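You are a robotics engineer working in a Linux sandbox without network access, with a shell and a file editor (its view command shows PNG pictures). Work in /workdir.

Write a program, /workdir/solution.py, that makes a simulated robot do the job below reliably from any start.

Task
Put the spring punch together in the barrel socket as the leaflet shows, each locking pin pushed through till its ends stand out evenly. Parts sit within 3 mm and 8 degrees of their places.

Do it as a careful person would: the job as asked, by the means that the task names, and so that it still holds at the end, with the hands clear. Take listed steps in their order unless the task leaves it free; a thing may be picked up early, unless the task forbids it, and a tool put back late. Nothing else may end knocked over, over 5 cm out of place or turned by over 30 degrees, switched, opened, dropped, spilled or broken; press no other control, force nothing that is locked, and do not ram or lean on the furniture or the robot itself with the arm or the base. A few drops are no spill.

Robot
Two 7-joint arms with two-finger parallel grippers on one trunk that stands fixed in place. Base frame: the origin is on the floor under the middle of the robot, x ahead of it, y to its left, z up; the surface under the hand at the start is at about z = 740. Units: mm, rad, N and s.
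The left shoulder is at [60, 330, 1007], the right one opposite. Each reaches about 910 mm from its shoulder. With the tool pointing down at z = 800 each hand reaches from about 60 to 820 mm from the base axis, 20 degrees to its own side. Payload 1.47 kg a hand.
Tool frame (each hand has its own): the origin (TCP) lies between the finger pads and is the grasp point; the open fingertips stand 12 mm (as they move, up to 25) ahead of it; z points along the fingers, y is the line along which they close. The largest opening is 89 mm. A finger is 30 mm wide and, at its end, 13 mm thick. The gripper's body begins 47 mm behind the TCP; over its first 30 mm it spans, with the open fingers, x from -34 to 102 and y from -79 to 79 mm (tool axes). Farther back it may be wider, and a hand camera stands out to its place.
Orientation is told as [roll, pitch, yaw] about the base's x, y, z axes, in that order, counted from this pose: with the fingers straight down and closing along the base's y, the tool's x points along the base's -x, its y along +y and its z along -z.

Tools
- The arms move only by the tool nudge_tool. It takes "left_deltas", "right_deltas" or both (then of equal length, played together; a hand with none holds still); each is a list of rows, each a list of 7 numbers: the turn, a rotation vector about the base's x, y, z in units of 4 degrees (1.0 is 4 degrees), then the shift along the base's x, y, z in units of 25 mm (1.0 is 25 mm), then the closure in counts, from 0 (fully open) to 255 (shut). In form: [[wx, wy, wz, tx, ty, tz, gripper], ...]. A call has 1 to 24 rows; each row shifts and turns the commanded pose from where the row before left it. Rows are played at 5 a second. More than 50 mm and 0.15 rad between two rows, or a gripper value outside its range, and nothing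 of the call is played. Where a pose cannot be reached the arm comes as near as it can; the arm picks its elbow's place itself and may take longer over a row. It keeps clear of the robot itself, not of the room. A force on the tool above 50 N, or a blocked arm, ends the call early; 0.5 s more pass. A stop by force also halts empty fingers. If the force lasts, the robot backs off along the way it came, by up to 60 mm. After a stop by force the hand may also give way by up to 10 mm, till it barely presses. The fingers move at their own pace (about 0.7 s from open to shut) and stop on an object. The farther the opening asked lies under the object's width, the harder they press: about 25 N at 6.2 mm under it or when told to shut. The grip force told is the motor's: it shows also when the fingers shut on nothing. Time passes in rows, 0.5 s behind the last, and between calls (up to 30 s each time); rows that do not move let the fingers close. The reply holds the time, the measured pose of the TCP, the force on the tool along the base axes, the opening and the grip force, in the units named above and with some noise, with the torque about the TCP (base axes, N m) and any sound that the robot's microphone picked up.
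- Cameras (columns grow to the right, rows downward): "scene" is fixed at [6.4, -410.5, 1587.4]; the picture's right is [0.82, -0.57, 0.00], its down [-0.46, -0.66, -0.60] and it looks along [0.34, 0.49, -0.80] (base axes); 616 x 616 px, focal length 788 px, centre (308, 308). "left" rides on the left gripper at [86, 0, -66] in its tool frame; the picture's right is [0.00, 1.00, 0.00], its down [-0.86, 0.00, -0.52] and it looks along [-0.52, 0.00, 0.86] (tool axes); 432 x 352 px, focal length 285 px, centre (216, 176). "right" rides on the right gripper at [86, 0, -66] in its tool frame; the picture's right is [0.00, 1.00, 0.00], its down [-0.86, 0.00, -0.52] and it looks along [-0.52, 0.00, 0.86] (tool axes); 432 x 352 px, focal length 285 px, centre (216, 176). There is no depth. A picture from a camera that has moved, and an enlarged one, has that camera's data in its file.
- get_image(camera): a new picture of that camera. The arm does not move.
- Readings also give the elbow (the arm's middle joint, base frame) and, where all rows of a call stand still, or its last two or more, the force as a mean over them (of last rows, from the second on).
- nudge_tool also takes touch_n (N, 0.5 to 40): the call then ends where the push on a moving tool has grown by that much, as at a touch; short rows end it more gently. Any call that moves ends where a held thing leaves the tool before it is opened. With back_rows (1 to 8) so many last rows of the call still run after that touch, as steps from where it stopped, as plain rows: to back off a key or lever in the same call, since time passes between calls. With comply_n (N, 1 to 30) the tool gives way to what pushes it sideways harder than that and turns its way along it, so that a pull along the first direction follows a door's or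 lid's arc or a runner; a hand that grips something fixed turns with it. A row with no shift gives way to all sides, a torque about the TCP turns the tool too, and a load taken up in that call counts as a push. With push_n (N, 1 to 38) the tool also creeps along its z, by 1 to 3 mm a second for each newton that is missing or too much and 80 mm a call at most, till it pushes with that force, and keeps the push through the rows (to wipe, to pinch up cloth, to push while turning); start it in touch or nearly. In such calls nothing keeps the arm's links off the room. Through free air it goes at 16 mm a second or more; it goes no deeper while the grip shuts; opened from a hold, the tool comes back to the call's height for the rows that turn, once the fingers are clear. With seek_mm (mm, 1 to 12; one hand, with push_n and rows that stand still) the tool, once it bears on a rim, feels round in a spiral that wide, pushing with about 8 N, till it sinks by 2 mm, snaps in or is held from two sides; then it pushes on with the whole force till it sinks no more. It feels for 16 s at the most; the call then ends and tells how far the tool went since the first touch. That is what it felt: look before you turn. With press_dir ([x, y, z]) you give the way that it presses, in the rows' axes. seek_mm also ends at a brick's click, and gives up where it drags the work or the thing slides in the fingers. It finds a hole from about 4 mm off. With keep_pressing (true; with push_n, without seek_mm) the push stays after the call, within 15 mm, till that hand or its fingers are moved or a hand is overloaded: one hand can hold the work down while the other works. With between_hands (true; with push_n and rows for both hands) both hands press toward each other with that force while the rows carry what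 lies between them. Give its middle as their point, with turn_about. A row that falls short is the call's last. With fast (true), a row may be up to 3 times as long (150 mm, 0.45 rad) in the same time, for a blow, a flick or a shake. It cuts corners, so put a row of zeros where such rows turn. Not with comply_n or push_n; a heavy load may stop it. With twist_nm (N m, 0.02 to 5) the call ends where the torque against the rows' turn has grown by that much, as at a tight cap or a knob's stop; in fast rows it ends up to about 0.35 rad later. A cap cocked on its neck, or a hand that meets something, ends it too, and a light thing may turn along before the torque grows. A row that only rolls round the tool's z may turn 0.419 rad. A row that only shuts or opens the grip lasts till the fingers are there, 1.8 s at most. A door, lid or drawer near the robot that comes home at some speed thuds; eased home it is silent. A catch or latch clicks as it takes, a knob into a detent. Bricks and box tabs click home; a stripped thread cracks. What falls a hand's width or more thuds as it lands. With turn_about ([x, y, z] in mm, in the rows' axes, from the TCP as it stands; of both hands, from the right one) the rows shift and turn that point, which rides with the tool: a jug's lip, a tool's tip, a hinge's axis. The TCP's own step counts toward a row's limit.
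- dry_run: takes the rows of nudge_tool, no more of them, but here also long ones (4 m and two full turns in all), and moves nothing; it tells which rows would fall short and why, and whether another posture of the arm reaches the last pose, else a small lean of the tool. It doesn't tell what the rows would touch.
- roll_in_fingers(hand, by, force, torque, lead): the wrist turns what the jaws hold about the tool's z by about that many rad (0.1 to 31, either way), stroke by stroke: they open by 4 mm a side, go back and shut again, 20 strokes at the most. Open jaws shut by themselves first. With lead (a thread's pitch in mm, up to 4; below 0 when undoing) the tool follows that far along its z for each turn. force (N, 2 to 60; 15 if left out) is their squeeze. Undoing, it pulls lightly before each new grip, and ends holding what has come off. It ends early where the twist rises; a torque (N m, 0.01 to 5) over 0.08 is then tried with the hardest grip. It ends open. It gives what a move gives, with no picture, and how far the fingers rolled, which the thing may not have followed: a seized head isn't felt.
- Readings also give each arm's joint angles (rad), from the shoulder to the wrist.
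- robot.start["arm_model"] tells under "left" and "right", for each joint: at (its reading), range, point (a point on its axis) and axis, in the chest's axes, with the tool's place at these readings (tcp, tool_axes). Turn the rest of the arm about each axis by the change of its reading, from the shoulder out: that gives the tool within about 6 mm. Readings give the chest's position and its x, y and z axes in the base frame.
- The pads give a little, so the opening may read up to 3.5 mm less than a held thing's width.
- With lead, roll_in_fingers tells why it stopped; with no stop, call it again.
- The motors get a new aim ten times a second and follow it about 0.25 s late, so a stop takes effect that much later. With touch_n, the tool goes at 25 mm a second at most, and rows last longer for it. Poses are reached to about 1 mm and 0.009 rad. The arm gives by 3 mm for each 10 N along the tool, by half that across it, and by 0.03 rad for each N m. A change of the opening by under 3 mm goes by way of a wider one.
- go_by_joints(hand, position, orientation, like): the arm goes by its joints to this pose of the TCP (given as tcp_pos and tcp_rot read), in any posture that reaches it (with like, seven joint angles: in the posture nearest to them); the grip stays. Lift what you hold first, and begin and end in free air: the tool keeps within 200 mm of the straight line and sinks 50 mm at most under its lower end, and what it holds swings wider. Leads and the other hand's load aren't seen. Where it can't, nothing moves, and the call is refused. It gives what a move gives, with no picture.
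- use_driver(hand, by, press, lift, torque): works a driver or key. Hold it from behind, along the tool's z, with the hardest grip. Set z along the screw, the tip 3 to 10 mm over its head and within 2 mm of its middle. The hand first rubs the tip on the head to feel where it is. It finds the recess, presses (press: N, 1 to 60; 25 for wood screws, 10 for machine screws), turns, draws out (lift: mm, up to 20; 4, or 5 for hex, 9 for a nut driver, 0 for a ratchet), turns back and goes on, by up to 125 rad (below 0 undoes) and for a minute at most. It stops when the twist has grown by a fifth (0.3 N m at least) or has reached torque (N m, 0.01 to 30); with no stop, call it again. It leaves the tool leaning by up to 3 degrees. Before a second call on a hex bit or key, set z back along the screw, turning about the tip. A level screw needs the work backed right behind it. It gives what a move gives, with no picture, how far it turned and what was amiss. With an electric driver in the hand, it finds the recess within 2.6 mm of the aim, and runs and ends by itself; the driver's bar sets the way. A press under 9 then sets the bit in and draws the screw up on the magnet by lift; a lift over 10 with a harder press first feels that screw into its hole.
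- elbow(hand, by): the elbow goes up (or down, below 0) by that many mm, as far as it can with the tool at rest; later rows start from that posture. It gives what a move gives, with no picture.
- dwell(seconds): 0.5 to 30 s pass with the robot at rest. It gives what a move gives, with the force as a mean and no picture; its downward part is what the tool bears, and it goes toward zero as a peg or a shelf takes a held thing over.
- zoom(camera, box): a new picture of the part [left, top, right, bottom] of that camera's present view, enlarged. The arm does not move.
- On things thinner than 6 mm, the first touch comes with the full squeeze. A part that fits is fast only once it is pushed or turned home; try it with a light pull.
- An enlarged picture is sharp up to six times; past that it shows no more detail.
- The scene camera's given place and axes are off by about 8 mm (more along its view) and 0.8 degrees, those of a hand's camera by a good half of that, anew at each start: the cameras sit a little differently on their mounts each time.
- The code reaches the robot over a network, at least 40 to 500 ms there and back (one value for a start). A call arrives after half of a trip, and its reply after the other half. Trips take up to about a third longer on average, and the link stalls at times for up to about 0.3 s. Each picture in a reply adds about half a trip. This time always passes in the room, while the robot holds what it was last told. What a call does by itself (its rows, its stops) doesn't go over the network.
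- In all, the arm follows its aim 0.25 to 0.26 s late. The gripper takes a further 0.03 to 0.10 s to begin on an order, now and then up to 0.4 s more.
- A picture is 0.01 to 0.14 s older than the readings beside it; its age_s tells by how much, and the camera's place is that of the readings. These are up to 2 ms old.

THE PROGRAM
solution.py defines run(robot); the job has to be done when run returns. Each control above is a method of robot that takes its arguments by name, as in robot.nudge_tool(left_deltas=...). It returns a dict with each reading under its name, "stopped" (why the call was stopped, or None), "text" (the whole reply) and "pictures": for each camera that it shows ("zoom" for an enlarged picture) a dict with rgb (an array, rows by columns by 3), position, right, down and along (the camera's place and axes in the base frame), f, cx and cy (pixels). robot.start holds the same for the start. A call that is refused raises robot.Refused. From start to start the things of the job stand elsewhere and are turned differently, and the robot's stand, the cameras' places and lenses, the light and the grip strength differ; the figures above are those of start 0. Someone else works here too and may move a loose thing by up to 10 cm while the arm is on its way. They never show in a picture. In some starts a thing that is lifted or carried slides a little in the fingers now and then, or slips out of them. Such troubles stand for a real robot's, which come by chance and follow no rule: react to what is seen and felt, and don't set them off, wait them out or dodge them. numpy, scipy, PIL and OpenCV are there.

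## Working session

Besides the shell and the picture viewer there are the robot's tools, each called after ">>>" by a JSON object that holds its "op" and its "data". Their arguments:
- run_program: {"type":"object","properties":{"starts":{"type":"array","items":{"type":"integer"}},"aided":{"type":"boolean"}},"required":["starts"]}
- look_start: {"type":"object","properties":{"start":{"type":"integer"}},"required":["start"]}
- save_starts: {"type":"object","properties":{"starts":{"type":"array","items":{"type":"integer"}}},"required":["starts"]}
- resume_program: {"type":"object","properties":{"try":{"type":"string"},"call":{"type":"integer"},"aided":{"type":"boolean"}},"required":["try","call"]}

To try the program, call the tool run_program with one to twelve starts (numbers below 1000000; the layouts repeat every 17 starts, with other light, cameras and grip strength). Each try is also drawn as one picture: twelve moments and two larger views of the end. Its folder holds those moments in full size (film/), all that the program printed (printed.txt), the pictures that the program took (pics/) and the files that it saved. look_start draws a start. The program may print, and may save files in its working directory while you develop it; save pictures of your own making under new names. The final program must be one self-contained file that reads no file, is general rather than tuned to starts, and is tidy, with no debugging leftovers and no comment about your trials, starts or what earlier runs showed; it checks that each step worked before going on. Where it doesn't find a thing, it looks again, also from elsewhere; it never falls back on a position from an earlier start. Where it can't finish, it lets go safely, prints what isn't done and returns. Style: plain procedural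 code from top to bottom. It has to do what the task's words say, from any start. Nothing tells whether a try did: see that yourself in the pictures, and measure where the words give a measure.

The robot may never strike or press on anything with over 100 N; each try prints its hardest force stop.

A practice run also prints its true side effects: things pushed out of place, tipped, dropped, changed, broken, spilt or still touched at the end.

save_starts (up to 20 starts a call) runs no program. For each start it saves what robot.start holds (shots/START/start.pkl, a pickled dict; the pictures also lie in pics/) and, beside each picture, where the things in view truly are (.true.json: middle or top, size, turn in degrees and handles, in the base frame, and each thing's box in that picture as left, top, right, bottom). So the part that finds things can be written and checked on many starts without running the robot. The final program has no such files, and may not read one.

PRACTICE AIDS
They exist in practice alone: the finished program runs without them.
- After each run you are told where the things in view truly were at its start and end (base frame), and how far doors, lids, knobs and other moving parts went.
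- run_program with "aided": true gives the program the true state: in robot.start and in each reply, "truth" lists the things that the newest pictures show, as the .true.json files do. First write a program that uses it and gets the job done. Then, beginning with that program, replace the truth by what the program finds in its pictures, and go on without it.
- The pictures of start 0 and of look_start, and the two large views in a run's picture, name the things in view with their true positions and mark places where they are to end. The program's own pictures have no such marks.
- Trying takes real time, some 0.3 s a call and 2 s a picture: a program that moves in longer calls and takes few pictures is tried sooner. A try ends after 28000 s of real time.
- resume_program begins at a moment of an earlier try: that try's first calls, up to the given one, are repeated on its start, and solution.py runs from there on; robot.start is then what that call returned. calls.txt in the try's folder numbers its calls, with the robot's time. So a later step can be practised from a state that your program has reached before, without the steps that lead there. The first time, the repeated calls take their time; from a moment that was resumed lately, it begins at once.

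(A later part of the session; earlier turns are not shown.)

```bash
cd /workdir && cat src/f_fit.py src/g_run.py
```

```text
# ---------------------------------------------------------------- fitting the upright parts

# The height over the bench of a part's middle where it meets the rim of what takes it.
MEETS = {"barrel": 72.5, "return spring": 119, "plunger": 121, "outer spring": 177, "collar": 162}

# Where a part does not go in at once, it is tried at these offsets (mm, mm) and turns (rad).
TRIALS = ([(0, 0, 0)] + [(*(1.4 * heading(step * np.pi / 3))[:2], 0) for step in (0, 3, 1, 4, 2, 5)]
          + [(0, 0, 0.09), (0, 0, -0.09)]
          + [(*(2.6 * heading(step * np.pi / 3 + 0.5))[:2], 0.04 * (-1) ** step) for step in range(6)])


def on_axis(level):
    """The point of the punch's axis at this height over the bench, by the socket and the tops that were seen."""
    x, y, z = np.transpose([cell.socket] + [top_of(part) for part in cell.fitted if part.kind in DRILLED])
    return np.array([np.interp(cell.bench + level, z, x), np.interp(cell.bench + level, z, y), cell.bench + level])


def level_of(part):
    return part.middle[2] - cell.bench


def goals_for(kind, level):
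    """What gives the goals of a held part of this kind whose place is at this height."""
    return (lambda held: pin_poses(held, level)) if kind == "pin" else seat_poses


def release_level(held):
    """Where a part is let go: in its place, but for the return spring, which the fingers cannot follow down."""
    if held.kind != "return spring":
        return SEATED[held.kind]
    return 96 - max(((finger_points(10) - held.middle) @ held.axis).min(), -12)


def seat_poses(held):
    """Goals that hold a part upright over its place, with its cross hole, if known, along the plate."""
    level = release_level(held)
    way = (level - MEETS[held.kind] - 25 - POINT_LENGTH * (held.kind == "plunger")) * Z
    upright = turn(swing(DOWN @ held.axis, Z)) @ DOWN
    yaws = YAWS if held.bore is None else cell.line - azimuth(upright @ held.bore) + np.array([0, np.pi])
    return [(on_axis(level) - turn(yaw * Z) @ upright @ held.middle, turn(yaw * Z) @ upright, way, 0.0) for yaw in yaws]


def lower_in(hand, axes, mouth):
    """Lower the held part through this mouth till it touches something. True if it has gone in."""
    held = cell.held[hand]
    rim, seat = MEETS[held.kind], release_level(held)

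    def place_at(level):
        return np.array([*mouth[:2], cell.bench + level]) - axes @ held.middle
    now = level_of(in_room(hand))
    settle(hand, place_at(now), axes, tolerance=1.5 if now > rim + 7 else 0.7)
    for level, stride, pace, force in ((rim + 3, 14, 4, 4), (rim - 5, 2.7, 1.3, 6), (seat + 3, 14, 3.5, 6),
                                       (seat - 2, 5, 1.5, 3)):
        if creep(hand, place_at(level), axes, (level - now) * Z, stride, pace, force) if level < now else False:
            return level_of(in_room(hand)) < rim - min(15, SIZE[held.kind][1] + 1)
        if level > rim and now > rim + 7:
            settle(hand, place_at(level), axes, tolerance=0.7)
        now = min(now, level)
    return True


def fit_upright(part):
    """Fetch a part of this kind and lower it into this part's place."""
    hand = take(part.kind, seat_poses)
    axes = go_before(hand, seat_poses(cell.held[hand]))[1]
    check_hold(hand)
    mouth = on_axis(MEETS[part.kind])
    for x, y, spin in TRIALS:
        if lower_in(hand, turn(spin * Z) @ axes, mouth + [x, y, 0]):
            break
        slide(hand, cell.aim[hand][0] + 5 * Z, pace=5)
    else:
        raise Setback("the %s does not go in" % part.kind)
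    cell.fitted.append(part)
    let_go(hand, max(max(map(height_of, cell.fitted)) + 55 - cell.aim[hand][0][2], 20) * Z)


def bore_light():
    """How light it is down the barrel, where the dark coils of the return spring are to lie."""
    view = look_round(on_axis(80), 60, [[tool_axes(yaw, CAMERA_LEAN) for yaw in YAWS[::6]]], 150)[0]
    rings = np.array([arc_edge("light", on_axis(62), Z, X, radius)[1] for radius in (6, 7, 8)])
    return likeness(sample(view.tones, project(view, rings)), "light").mean()


def is_in_place(part):
    """Whether the cameras show this part in the punch; if so, its pose is corrected."""
    if part.kind == "pin":
        return find_pin(part)
    if part.kind == "return spring":
        return bore_light() < cell.empty_bore - 0.35
    views = close_views(part)
    found = refit(part, views, (1.5, 1.5, 2), (0, 0, 0), (5, 3, 1.5))
    if seen(found, views) < 0.12 or np.linalg.norm(found.middle - part.middle) > 4.5:
        return False
    if part.kind in DRILLED:
        part.middle = refit(part, views, (1.5, 1.5, 0), (0, 0, 0), (4, 2, 1.2)).middle
        part.bore = find_bore(part, views)
    return True


def confirm(part):
    if not is_in_place(part):
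        raise Setback("the %s is not in its place" % part.kind)


def line_up(plunger):
    """Turn the plunger till its slot and its hole run along the socket's plate, as the barrel's holes do."""
    for _ in range(4):
        error = 0.5 if plunger.bore is None else wrap(azimuth(plunger.bore) - cell.line, np.pi)
        if abs(error) < 0.075:
            return
        twist(plunger, -error)
        confirm(plunger)
    raise Setback("the plunger does not line up")


def hand_for(goals_of):
    """A hand that can reach one of the goals which this gives for it; best the one that is already out."""
    for hand in sorted(HANDS, key=is_parked):
        if choose_goal(hand, goals_of(hand)) is not None:
            return hand
    raise NoWay("neither hand gets to the punch")


def twist(part, angle):
    """Grip the top of a fitted part and turn it by this angle."""
    place = top_of(part) + 4 * Z

    def goals_of(hand):
        return [(place, tool_axes(yaw), -40 * Z, 0.0) for yaw in YAWS
                if all(room_at(hand, place, tool_axes(yaw + share * angle), obstacles()) > 8 for share in (0.5, 1))
                and abs(posture_for(hand, place, tool_axes(yaw + angle / 2))[6]) < 2.9 - abs(angle) / 2]
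    hand = hand_for(goals_of)
    axes = go_before(hand, goals_of(hand))[1]
    set_opening(hand, opening_for(part))
    if creep(hand, place, axes, -40 * Z, 20, 8):
        raise Setback("the fingers came down on the " + part.kind)
    settle(hand, place, axes)
    # The joints' play is taken up before the fingers shut.
    slide(hand, place, turn(np.sign(angle) * 0.02 * Z) @ axes)
    set_opening(hand, 0)
    cell.aim[hand] = place, axes = pose_now(hand)
    slide(hand, place, turn(angle * Z) @ axes)
    set_opening(hand, opening_for(part))
    slide(hand, place + 45 * Z, pace=10)


# ---------------------------------------------------------------- fitting the pins

# A pin that is being pushed lies so against the side of the shut fingertips.
PUSHER = new_part("pin", np.array([35.0, 0, 21]), X)


def is_lower(level):
    return level < SEATED["outer spring"]


def host_radius(level):
    """The radius of what the pin at this height goes through."""
    return SIZE["barrel" if is_lower(level) else "plunger"][0]


def pin_poses(held, level, signs=(1, -1)):
    """Goals that hold a pin in its place; at the lower pin the hand has to lean clear of the plunger."""
    goals = []
    for direction in np.outer(signs, heading(cell.line)):
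        flat = tool_axes(azimuth(direction) + np.pi)
        for roll in (0.95, -0.95, 1.1, -1.1) if is_lower(level) else (0.0, 0.5, -0.5):
            axes = turn(roll * direction) @ turn(swing(flat @ held.axis, direction)) @ flat
            goals.append((on_axis(level) - axes @ held.middle, axes, 46 * direction, 2 * abs(roll)))
    return goals


def fit_pin(pin):
    """Fetch a pin, feel it into the cross hole at this pin's place, let go and push it through."""
    level = level_of(pin)
    hand = take("pin", goals_for("pin", level))
    place, axes = go_before(hand, pin_poses(cell.held[hand], level))
    direction, radius = axes @ cell.held[hand].axis, host_radius(level)
    for across, up, _ in [trial for trial in TRIALS if trial[2] == 0 or trial[0] != 0]:
        offset = across * np.cross(Z, direction) + up * Z
        mouth = place + offset - (radius + SIZE["pin"][1] / 2) * direction
        settle(hand, mouth - 7 * direction, axes, tolerance=1.5)
        if not creep(hand, mouth - 2 * direction, axes, 5 * direction, 5, 2.5):
            settle(hand, mouth - 2 * direction, axes, tolerance=0.6)
            if not creep(hand, mouth + 7 * direction, axes, 9 * direction, 3, 1.0):
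                creep(hand, mouth + (radius + 15) * direction, axes, (radius + 8) * direction, 6, 1.5, force=4)
        depth = (pose_now(hand)[0] - mouth) @ direction
        if depth > (2 * radius - 1.5 if is_lower(level) else 12):
            break
        slide(hand, cell.aim[hand][0] - (max(depth, 0) + 6) * direction, pace=4)
    else:
        raise Setback("the pin does not go in")
    cell.fitted.append(pin)
    let_go(hand, -22 * direction)
    push_pin(hand, on_axis(level) + offset - axes @ PUSHER.middle, axes, direction)


def push_pin(hand, place, axes, direction):
    """Push a pin with the side of the shut fingertips till the hand is at this place, and draw back."""
    make_fist(hand)
    way = ((place - pose_now(hand)[0]) @ direction) * direction
    settle(hand, place - way, axes, tolerance=1.5)
    creep(hand, place, axes, way, 4, 1.5, force=8)
    slide(hand, cell.aim[hand][0] - 16 * direction, pace=8)


def stub_outlines(level, excess, eye):
    """For each end that shows of a pin that lies by excess off the middle: its two flanks and its end."""
    outlines = []
    for side in (1, -1):
        out, reach = side * heading(cell.line), SIZE["pin"][1] / 2 + side * excess - CHAMFER["pin"]
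        if reach > host_radius(level) + 1.5:
            outlines.append(rod_outline("steel", on_axis(level) + reach * out,
                                        on_axis(level) + (host_radius(level) + 1) * out, 3, eye, True)[:3])
    return outlines


def find_pin(pin):
    """Whether a pin's ends show at its cross hole; if so, its middle is put where they tell."""
    level = level_of(pin)
    views = look_round(on_axis(level), 95, [[tool_axes(cell.line + side)] for side in (-np.pi / 2, np.pi / 2)], 190)

    def strength(excess):
        return np.mean([sum(mean_strength(stub[2:], view, 0.5) for stub in stub_outlines(level, excess, view.place))
                        for view in views])
    excesses = np.arange(-24, 24.1, 0.25)
    strengths = np.array([strength(excess) for excess in excesses])
    best = excesses[strengths.argmax()]
    excess = excesses[(strengths > 0.9 * strengths.max()) & (abs(excesses - best) < 2)].mean()
    if support(lambda view: sum(stub_outlines(level, excess, view.place), []), views) < 0.1:
        return False
    pin.middle = on_axis(level) + excess * heading(cell.line)
    return True


def even_out(pin):
    """Push the end that stands out farther, till both stand out evenly."""
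    level, overshoot = level_of(pin), 0.0
    for tolerance in (1.1, 1.1, 1.4, 1.8, 2.2):
        excess = (pin.middle - on_axis(level)) @ heading(cell.line)
        if abs(excess) < tolerance:
            return
        direction = -np.sign(excess) * heading(cell.line)
        goals = [(place, axes, (abs(excess) + 12) * direction, cost)
                 for place, axes, _, cost in pin_poses(PUSHER, level, [-np.sign(excess)])]
        hand = hand_for(lambda hand: goals)
        make_fist(hand)
        place, axes = go_before(hand, goals)
        push_pin(hand, place - overshoot * direction, axes, direction)
        confirm(pin)
        overshoot = np.clip(overshoot + 0.7 * (pin.middle - on_axis(level)) @ direction, -3, 3)
    raise Setback("the pin does not stand out evenly")


# ---------------------------------------------------------------- the job

def begin(robot):
    start = robot.start
    cell.robot, cell.reading = robot, start
    cell.chest = np.array([0.0, 0.0, start["chest position"][2]])
    cell.model = {hand: {key: np.array(value, float) for key, value in start["arm_model"][hand].items()}
                  for hand in HANDS}
    cell.focal = {hand: start["pictures"][hand]["f"] for hand in HANDS}
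    cell.aim = {hand: pose_now(hand) for hand in HANDS}
    cell.closure = dict.fromkeys(HANDS, 0.0)
    cell.held, cell.origin, cell.retreat = (dict.fromkeys(HANDS) for _ in range(3))
    cell.bench, cell.overviews, cell.attempt = 740.0, 0, 0
    cell.loose, cell.fitted, cell.missed, cell.failed_grips = [], [], [], []
    cell.fixtures = {"robot": [rod(shoulder(hand) - 270 * Z, shoulder(hand) + 70 * Z, 70) for hand in HANDS]
                     + [rod(np.array([-95.0, 0, 740]), np.array([-95.0, 0, 1600]), 40)],
                     "behind": [box([-395, 0, 1000], np.eye(3), (400, 2400, 2000))]}


def clear_hands():
    """Draw the hands back from whatever they were doing, put down what they hold, and park them."""
    rest(1.0)
    for hand in HANDS:
        cell.aim[hand] = pose_now(hand)
        if cell.held[hand] is not None and not has_grip(hand, cell.held[hand].kind):
            cell.held[hand] = None
        if cell.held[hand] is None and cell.closure[hand] == SHUT:
            set_opening(hand, grip_width(hand) + 10)
        if cell.retreat[hand] is not None:
            slide(hand, cell.retreat[hand], pace=6, touch_n=12)
        if cell.held[hand] is not None:
            put_back(hand)
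        park(hand)


def do_step(number):
    """Do one of the leaflet's steps and check it; after a setback, first see how things stand."""
    kind, level = STEPS[number]
    del cell.fitted[number:]
    part = new_part(kind, on_axis(level), heading(cell.line) if kind == "pin" else Z)
    if cell.attempt:
        cell.fitted.append(part)
        if not is_in_place(part):
            cell.fitted.pop()
            survey()
    if len(cell.fitted) == number:
        (fit_pin if kind == "pin" else fit_upright)(part)
        confirm(part)
    if kind == "barrel":
        cell.empty_bore = bore_light()
    elif kind == "plunger":
        line_up(part)
    elif kind == "pin":
        even_out(part)


def check_lower_pin():
    """See that the later steps have left the lower pin as it was."""
    pin = next(part for part in cell.fitted if part.kind == "pin")
    confirm(pin)
    even_out(pin)


def persist(task, *arguments):
    """Carry out a task, anew after each setback. True once it is done."""
    for attempt in range(8):
        cell.attempt = attempt
        try:
            if attempt:
                clear_hands()
            task(*arguments)
            return True
        except (Setback, cell.robot.Refused) as setback:
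            print("Setback:", setback)
    return False


def run(robot):
    begin(robot)
    tasks = [("park the hands", clear_hands), ("find the socket and the parts", get_bearings),
             ("make room round the socket", make_room)]
    tasks += [("fit the %s (leaflet, picture %d)" % (kind, number + 2), do_step, number)
              for number, (kind, _) in enumerate(STEPS)]
    tasks += [("check the lower pin", check_lower_pin)]
    while tasks and persist(*tasks[0][1:]):
        tasks.pop(0)
    persist(clear_hands)
    print("Not done: " + "; ".join(task[0] for task in tasks) if tasks else "The punch is assembled.")
```

```bash
cd /workdir && ls runs | tail -30 && cat runs/033_start235/log.txt | sed -n 50,90p && ls runs/033_start235 | head -20 && ls dev
```

```text
025_start192
025_start193
025_start195
025_start196
025_start199
025_start201
025_start202
026_start187
026_start201
027_start187
028_start188
029_start189
030_start191
031_start196
032_start204
032_start206
032_start210
032_start218
033_start221
033_start222
033_start223
033_start224
033_start225
033_start226
033_start227
033_start228
033_start230
033_start233
033_start235
033_start236
[285 t440 v59] == do_step return spring again cpu 117
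[290 t450 v60]    bore light -0.37
[290 t450 v60]   in place False return spring at [566.7  39.5 778. ] err [-122.3 -153.5   17. ] tilt 0/90 0.56 [0.56] off axis [0. 0. 0.]
[329 t493 v72]    stock plunger at [653.7 121.6 816. ] err [-0.3 -0.4  0. ] tilt 0/0 0.62
[329 t493 v72]    stock collar at [673.4 -20.2 744. ] err [-0.6 -0.2  0. ] tilt 0/0 0.70
[329 t493 v72]    stock outer spring at [493.9  42.4 759. ] err [-1.1 -1.6  0. ] tilt 0/0 0.29
[329 t493 v72]    stock pin at [682.2 -80.  743. ] err [-0.8 -1.   0. ] tilt 90/0 yaw err -0.2 0.56
[329 t493 v72]    stock pin at [547.6 165.5 743. ] err [-1.4  0.5  0. ] tilt 90/0 yaw err 0.4 0.57
[329 t493 v72]    stock return spring at [685.9 191.4 761. ] err [-3.1 -1.6  0. ] tilt 90/90 yaw err -179.6 0.29
[329 t493 v72]   stock done True 12 ['robot', 'behind', 'socket', 'unseen', 'leaflet', 'rest', 'stand'] cpu 156
[341 t541 v75]    examine return spring at [686.3 190.2 761. ] err [-2.7 -2.8  0. ] tilt 90/90 yaw err 179.5 0.34
[341 t541 v75]    examine return spring at [686.3 190.2 761. ] err [-2.7 -2.8  0. ] tilt 90/90 yaw err 179.5 0.34
[350 t554 v76]    last look left return spring at [689.2 193.1 761. ] err [0.2 0.1 0. ] tilt 90/90 yaw err -179.7 0.67
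[359 t564 v76]    picked left return spring [-1.8  0.  19.2] [57.3  0.  -0. ] yaw -133 w 9.2
[363 t576 v76]     touch short by [ 0.  -0.2 -5.7] [0.1, -0.1, 0.0] [527.2 249.8 744.7]
[365 t578 v76]    set down return spring [527.2 249.8 745. ]
[375 t591 v79]    examine return spring at [528.  250.3 745. ] err [1.  1.3 0. ] tilt 90/90 yaw err -178.1 0.5
[384 t603 v80]    last look left return spring at [527.7 248.  745. ] err [ 0.7 -1.   0. ] tilt 90/90 yaw err -179.3 0.39
[392 t612 v80]    picked left return spring [-0.2  0.  31.8] [-40.1   0.  -40.9] yaw -134 w 9.0
[393 t612 v80]    NOTE the left upper arm leant on something, up to 18 N
[404 t631 v80]    lower_in True [566.   39.6 859. ] [565.9  40.6 839.7]
[410 t639 v81]    bore light -1.26
[410 t639 v81]   in place True return spring at [566.7  39.5 778. ] err [ 0.7 -0.5  0. ] tilt 0/180 0.5 [0.5] off axis [0. 0. 0.]
[410 t639 v81] == do_step plunger  cpu 164
[420 t658 v84]    examine plunger at [654.2 123.2 816. ] err [0.2 1.2 0. ] tilt 0/0 bore err -2.1 0.83
[429 t670 v85]    last look left plunger at [654.9 123.8 816. ] err [0.9 1.8 0. ] tilt 0/0 bore err -2.1 0.81
[447 t687 v86]    sag -3.0 plunger at [655.3 123.7 816. ] err [ 0.3  1.7 -0. ] tilt 0/0 bore err -2.1
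[450 t690 v87]    sag -3.0 plunger at [654.6 123.  872.9] err [ 0.6  1.  -0.1] tilt 0/0 bore err -2.3
[450 t690 v87]    picked left plunger [-1.5  0.  59.9] [  0.3   0.  -57.3] yaw -105 w 18.2
[454 t694 v88]    sag 1.0 plunger at [566.2  41.1 929.8] err [0.2 2.1 2.8] tilt 0/0 bore err -2.8
[476 t718 v88]    lower_in True [566.   39.6 861. ] [566.   38.7 827.5]
[490 t746 v91]   in place True plunger at [566.   39.6 828. ] err [-1.  -0.4  0. ] tilt 0/0 bore err -2.7 0.66 [0.01] off axis [-0.1  0.   0. ]
[490 t746 v91] == do_step pin  cpu 167
[502 t769 v94]    examine pin at [682.8 -78.5 743. ] err [-0.2  0.5  0. ] tilt 90/0 yaw err 0.4 0.64
[512 t784 v97]    examine pin at [548.9 165.1 743. ] err [-0.1  0.1  0. ] tilt 90/0 yaw err 1.8 0.68
[522 t798 v98]    last look left pin at [546.7 165.3 743. ] err [-2.3  0.3  0. ] tilt 90/0 yaw err 1.2 0.43
[537 t814 v98]    picked left pin [28.3  0.  21.2] [57.3  0.   0.1] yaw 43 w 6.0
[591 t879 v100]   in place True pin at [566.2  39.8 822. ] err [-0.8 -0.2  0. ] tilt 90/56 yaw err 0.2 0.68 [0.48] off axis [-0.   0.2  0. ]
[591 t879 v100] == do_step outer spring  cpu 172
[600 t895 v103]    examine outer spring at [495.4  43.4 759. ] err [ 0.4 -0.6  0. ] tilt 0/0 0.57
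[609 t907 v104]    last look left outer spring at [496.6  44.2 759. ] err [1.6 0.2 0. ] tilt 0/0 0.58
calls.txt
cell_000.pkl
cell_005.pkl
cell_135.pkl
cell_172.pkl
cell_247.pkl
cell_282.pkl
cell_285.pkl
cell_410.pkl
cell_490.pkl
cell_591.pkl
cell_657.pkl
cell_683.pkl
cell_686.pkl
cell_791.pkl
cell_861.pkl
cell_869.pkl
film
film.png
joints.txt
base.py
bm.py
bmc.py
bore.py
cal1.py
cals.pkl
cals.py
cands.py
cands2.py
cands3.py
coilmap.py
e1.py
e10.py
e2.py
e3.py
e4.py
e5.py
e6.py
e7.py
e8.py
e9.py
ed.py
exam.py
exam2.py
exam3.py
fake.py
grid.py
hy.py
hy2.py
lay.py
lying.py
lying2.py
mont.py
off.py
rec.py
res.py
sag.py
show.py
standfit.py
stock.py
surveys.py
tall.py
tight.py
vis0.py
where.py
```

```bash
cd /workdir && awk '$1>=378 && $1<=396 {print $1,$2,substr($3,1,70); printf "    L"; for(i=4;i<=13;i++) printf " %s",$i; print ""}' runs/033_start235/joints.txt; grep -h "leant\|lean" runs/0*/log.txt | sort | uniq -c | sort -rn | head -20; grep -l "leant" runs/0*/log.txt; cat runs/033_start235/printed.txt | tail -20; ls runs/033_start235/film
```

```text
378 go_by_joints hop<travel<pick_up<outer<take<fit_upright<do_step<wrapped<persist
    L 0.593 -0.264 0.012 1.976 -0.002 1.429 1.422 40.5 344.6 1307.2
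379 nudge_tool play<play<travel<pick_up<outer<take<fit_upright<do_step<wrapped
    L 0.473 0.216 -0.005 2.384 -1.3 0.782 2.372 160.0 278.3 1281.6
380 dwell rest<settle<pick_up<outer<take<fit_upright<do_step<wrapped<persist
    L 0.473 0.218 -0.007 2.384 -1.306 0.782 2.377 160.0 278.3 1281.6
381 nudge_tool play<play<slide<settle<pick_up<outer<take<fit_upright<do_step
    L 0.48 0.284 -0.01 2.368 -1.344 0.782 2.442 181.1 270.0 1272.0
382 dwell rest<settle<pick_up<outer<take<fit_upright<do_step<wrapped<persist
    L 0.48 0.284 -0.01 2.368 -1.344 0.78 2.442 181.1 270.0 1272.0
383 dwell rest<take_view<outer<last_look<outer<pick_up<outer<take<fit_upright
    L 0.48 0.284 -0.01 2.368 -1.344 0.78 2.442 181.1 270.0 1272.0
385 nudge_tool play<play<set_opening<pick_up<outer<take<fit_upright<do_step<wrapped
    L 0.482 0.288 -0.009 2.365 -1.34 0.791 2.438 176.9 267.7 1273.4
386 dwell rest<settle<pick_up<outer<take<fit_upright<do_step<wrapped<persist
    L 0.482 0.288 -0.009 2.365 -1.34 0.791 2.438 176.9 267.7 1273.4
387 nudge_tool play<play<slide<settle<pick_up<outer<take<fit_upright<do_step
    L 0.483 0.288 -0.012 2.374 -1.382 0.771 2.463 178.2 266.7 1273.2
388 dwell rest<settle<pick_up<outer<take<fit_upright<do_step<wrapped<persist
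    L 0.483 0.288 -0.012 2.374 -1.382 0.77 2.461 178.2 266.7 1273.2
389 nudge_tool play<play<slide<<genexpr><creep<outer<pick_up<outer<take
    L 0.483 0.332 -0.017 2.361 -1.419 0.761 2.508 189.1 265.4 1266.5
390 nudge_tool play<play<slide<<genexpr><creep<outer<pick_up<outer<take
    L 0.48 0.351 -0.019 2.354 -1.421 0.754 2.512 194.4 260.0 1266.1
391 nudge_tool play<play<set_opening<pick_up<outer<take<fit_upright<do_step<wrapped
    L 0.48 0.353 -0.019 2.353 -1.419 0.754 2.51 192.0 259.8 1263.3
392 nudge_tool play<play<slide<pick_up<outer<take<fit_upright<do_step<wrapped
    L 0.475 0.291 -0.012 2.37 -1.375 0.764 2.449 177.6 270.1 1275.3
393 nudge_tool play<play<travel<go_before<fit_upright<do_step<wrapped<persist<persist
    L -1.018 0.454 1.339 2.283 0.614 0.424 1.51 176.2 420.7 1265.9
394 nudge_tool play<play<travel<go_before<fit_upright<do_step<wrapped<persist<persist
    L -0.77 0.485 1.203 2.197 0.583 0.363 1.606 203.9 398.3 1255.3
395 dwell rest<settle<go_before<fit_upright<do_step<wrapped<persist<persist<run
    L -0.77 0.485 1.203 2.197 0.583 0.363 1.606 203.9 398.3 1255.3
396 dwell rest<settle<lower_in<outer<fit_upright<do_step<wrapped<persist<persist
    L -0.77 0.485 1.203 2.197 0.583 0.363 1.606 203.9 398.3 1255.3
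      1 [393 t612 v80]    NOTE the left upper arm leant on something, up to 18 N
runs/033_start235/log.txt
Setback: dropped on purpose: return spring
Setback: dropped on purpose: collar
The punch is assembled.
00_0s.png
01_34s.png
02_71s.png
03_137s.png
04_196s.png
05_307s.png
06_381s.png
07_553s.png
08_768s.png
09_946s.png
10_1106s.png
11_1286s.png
```

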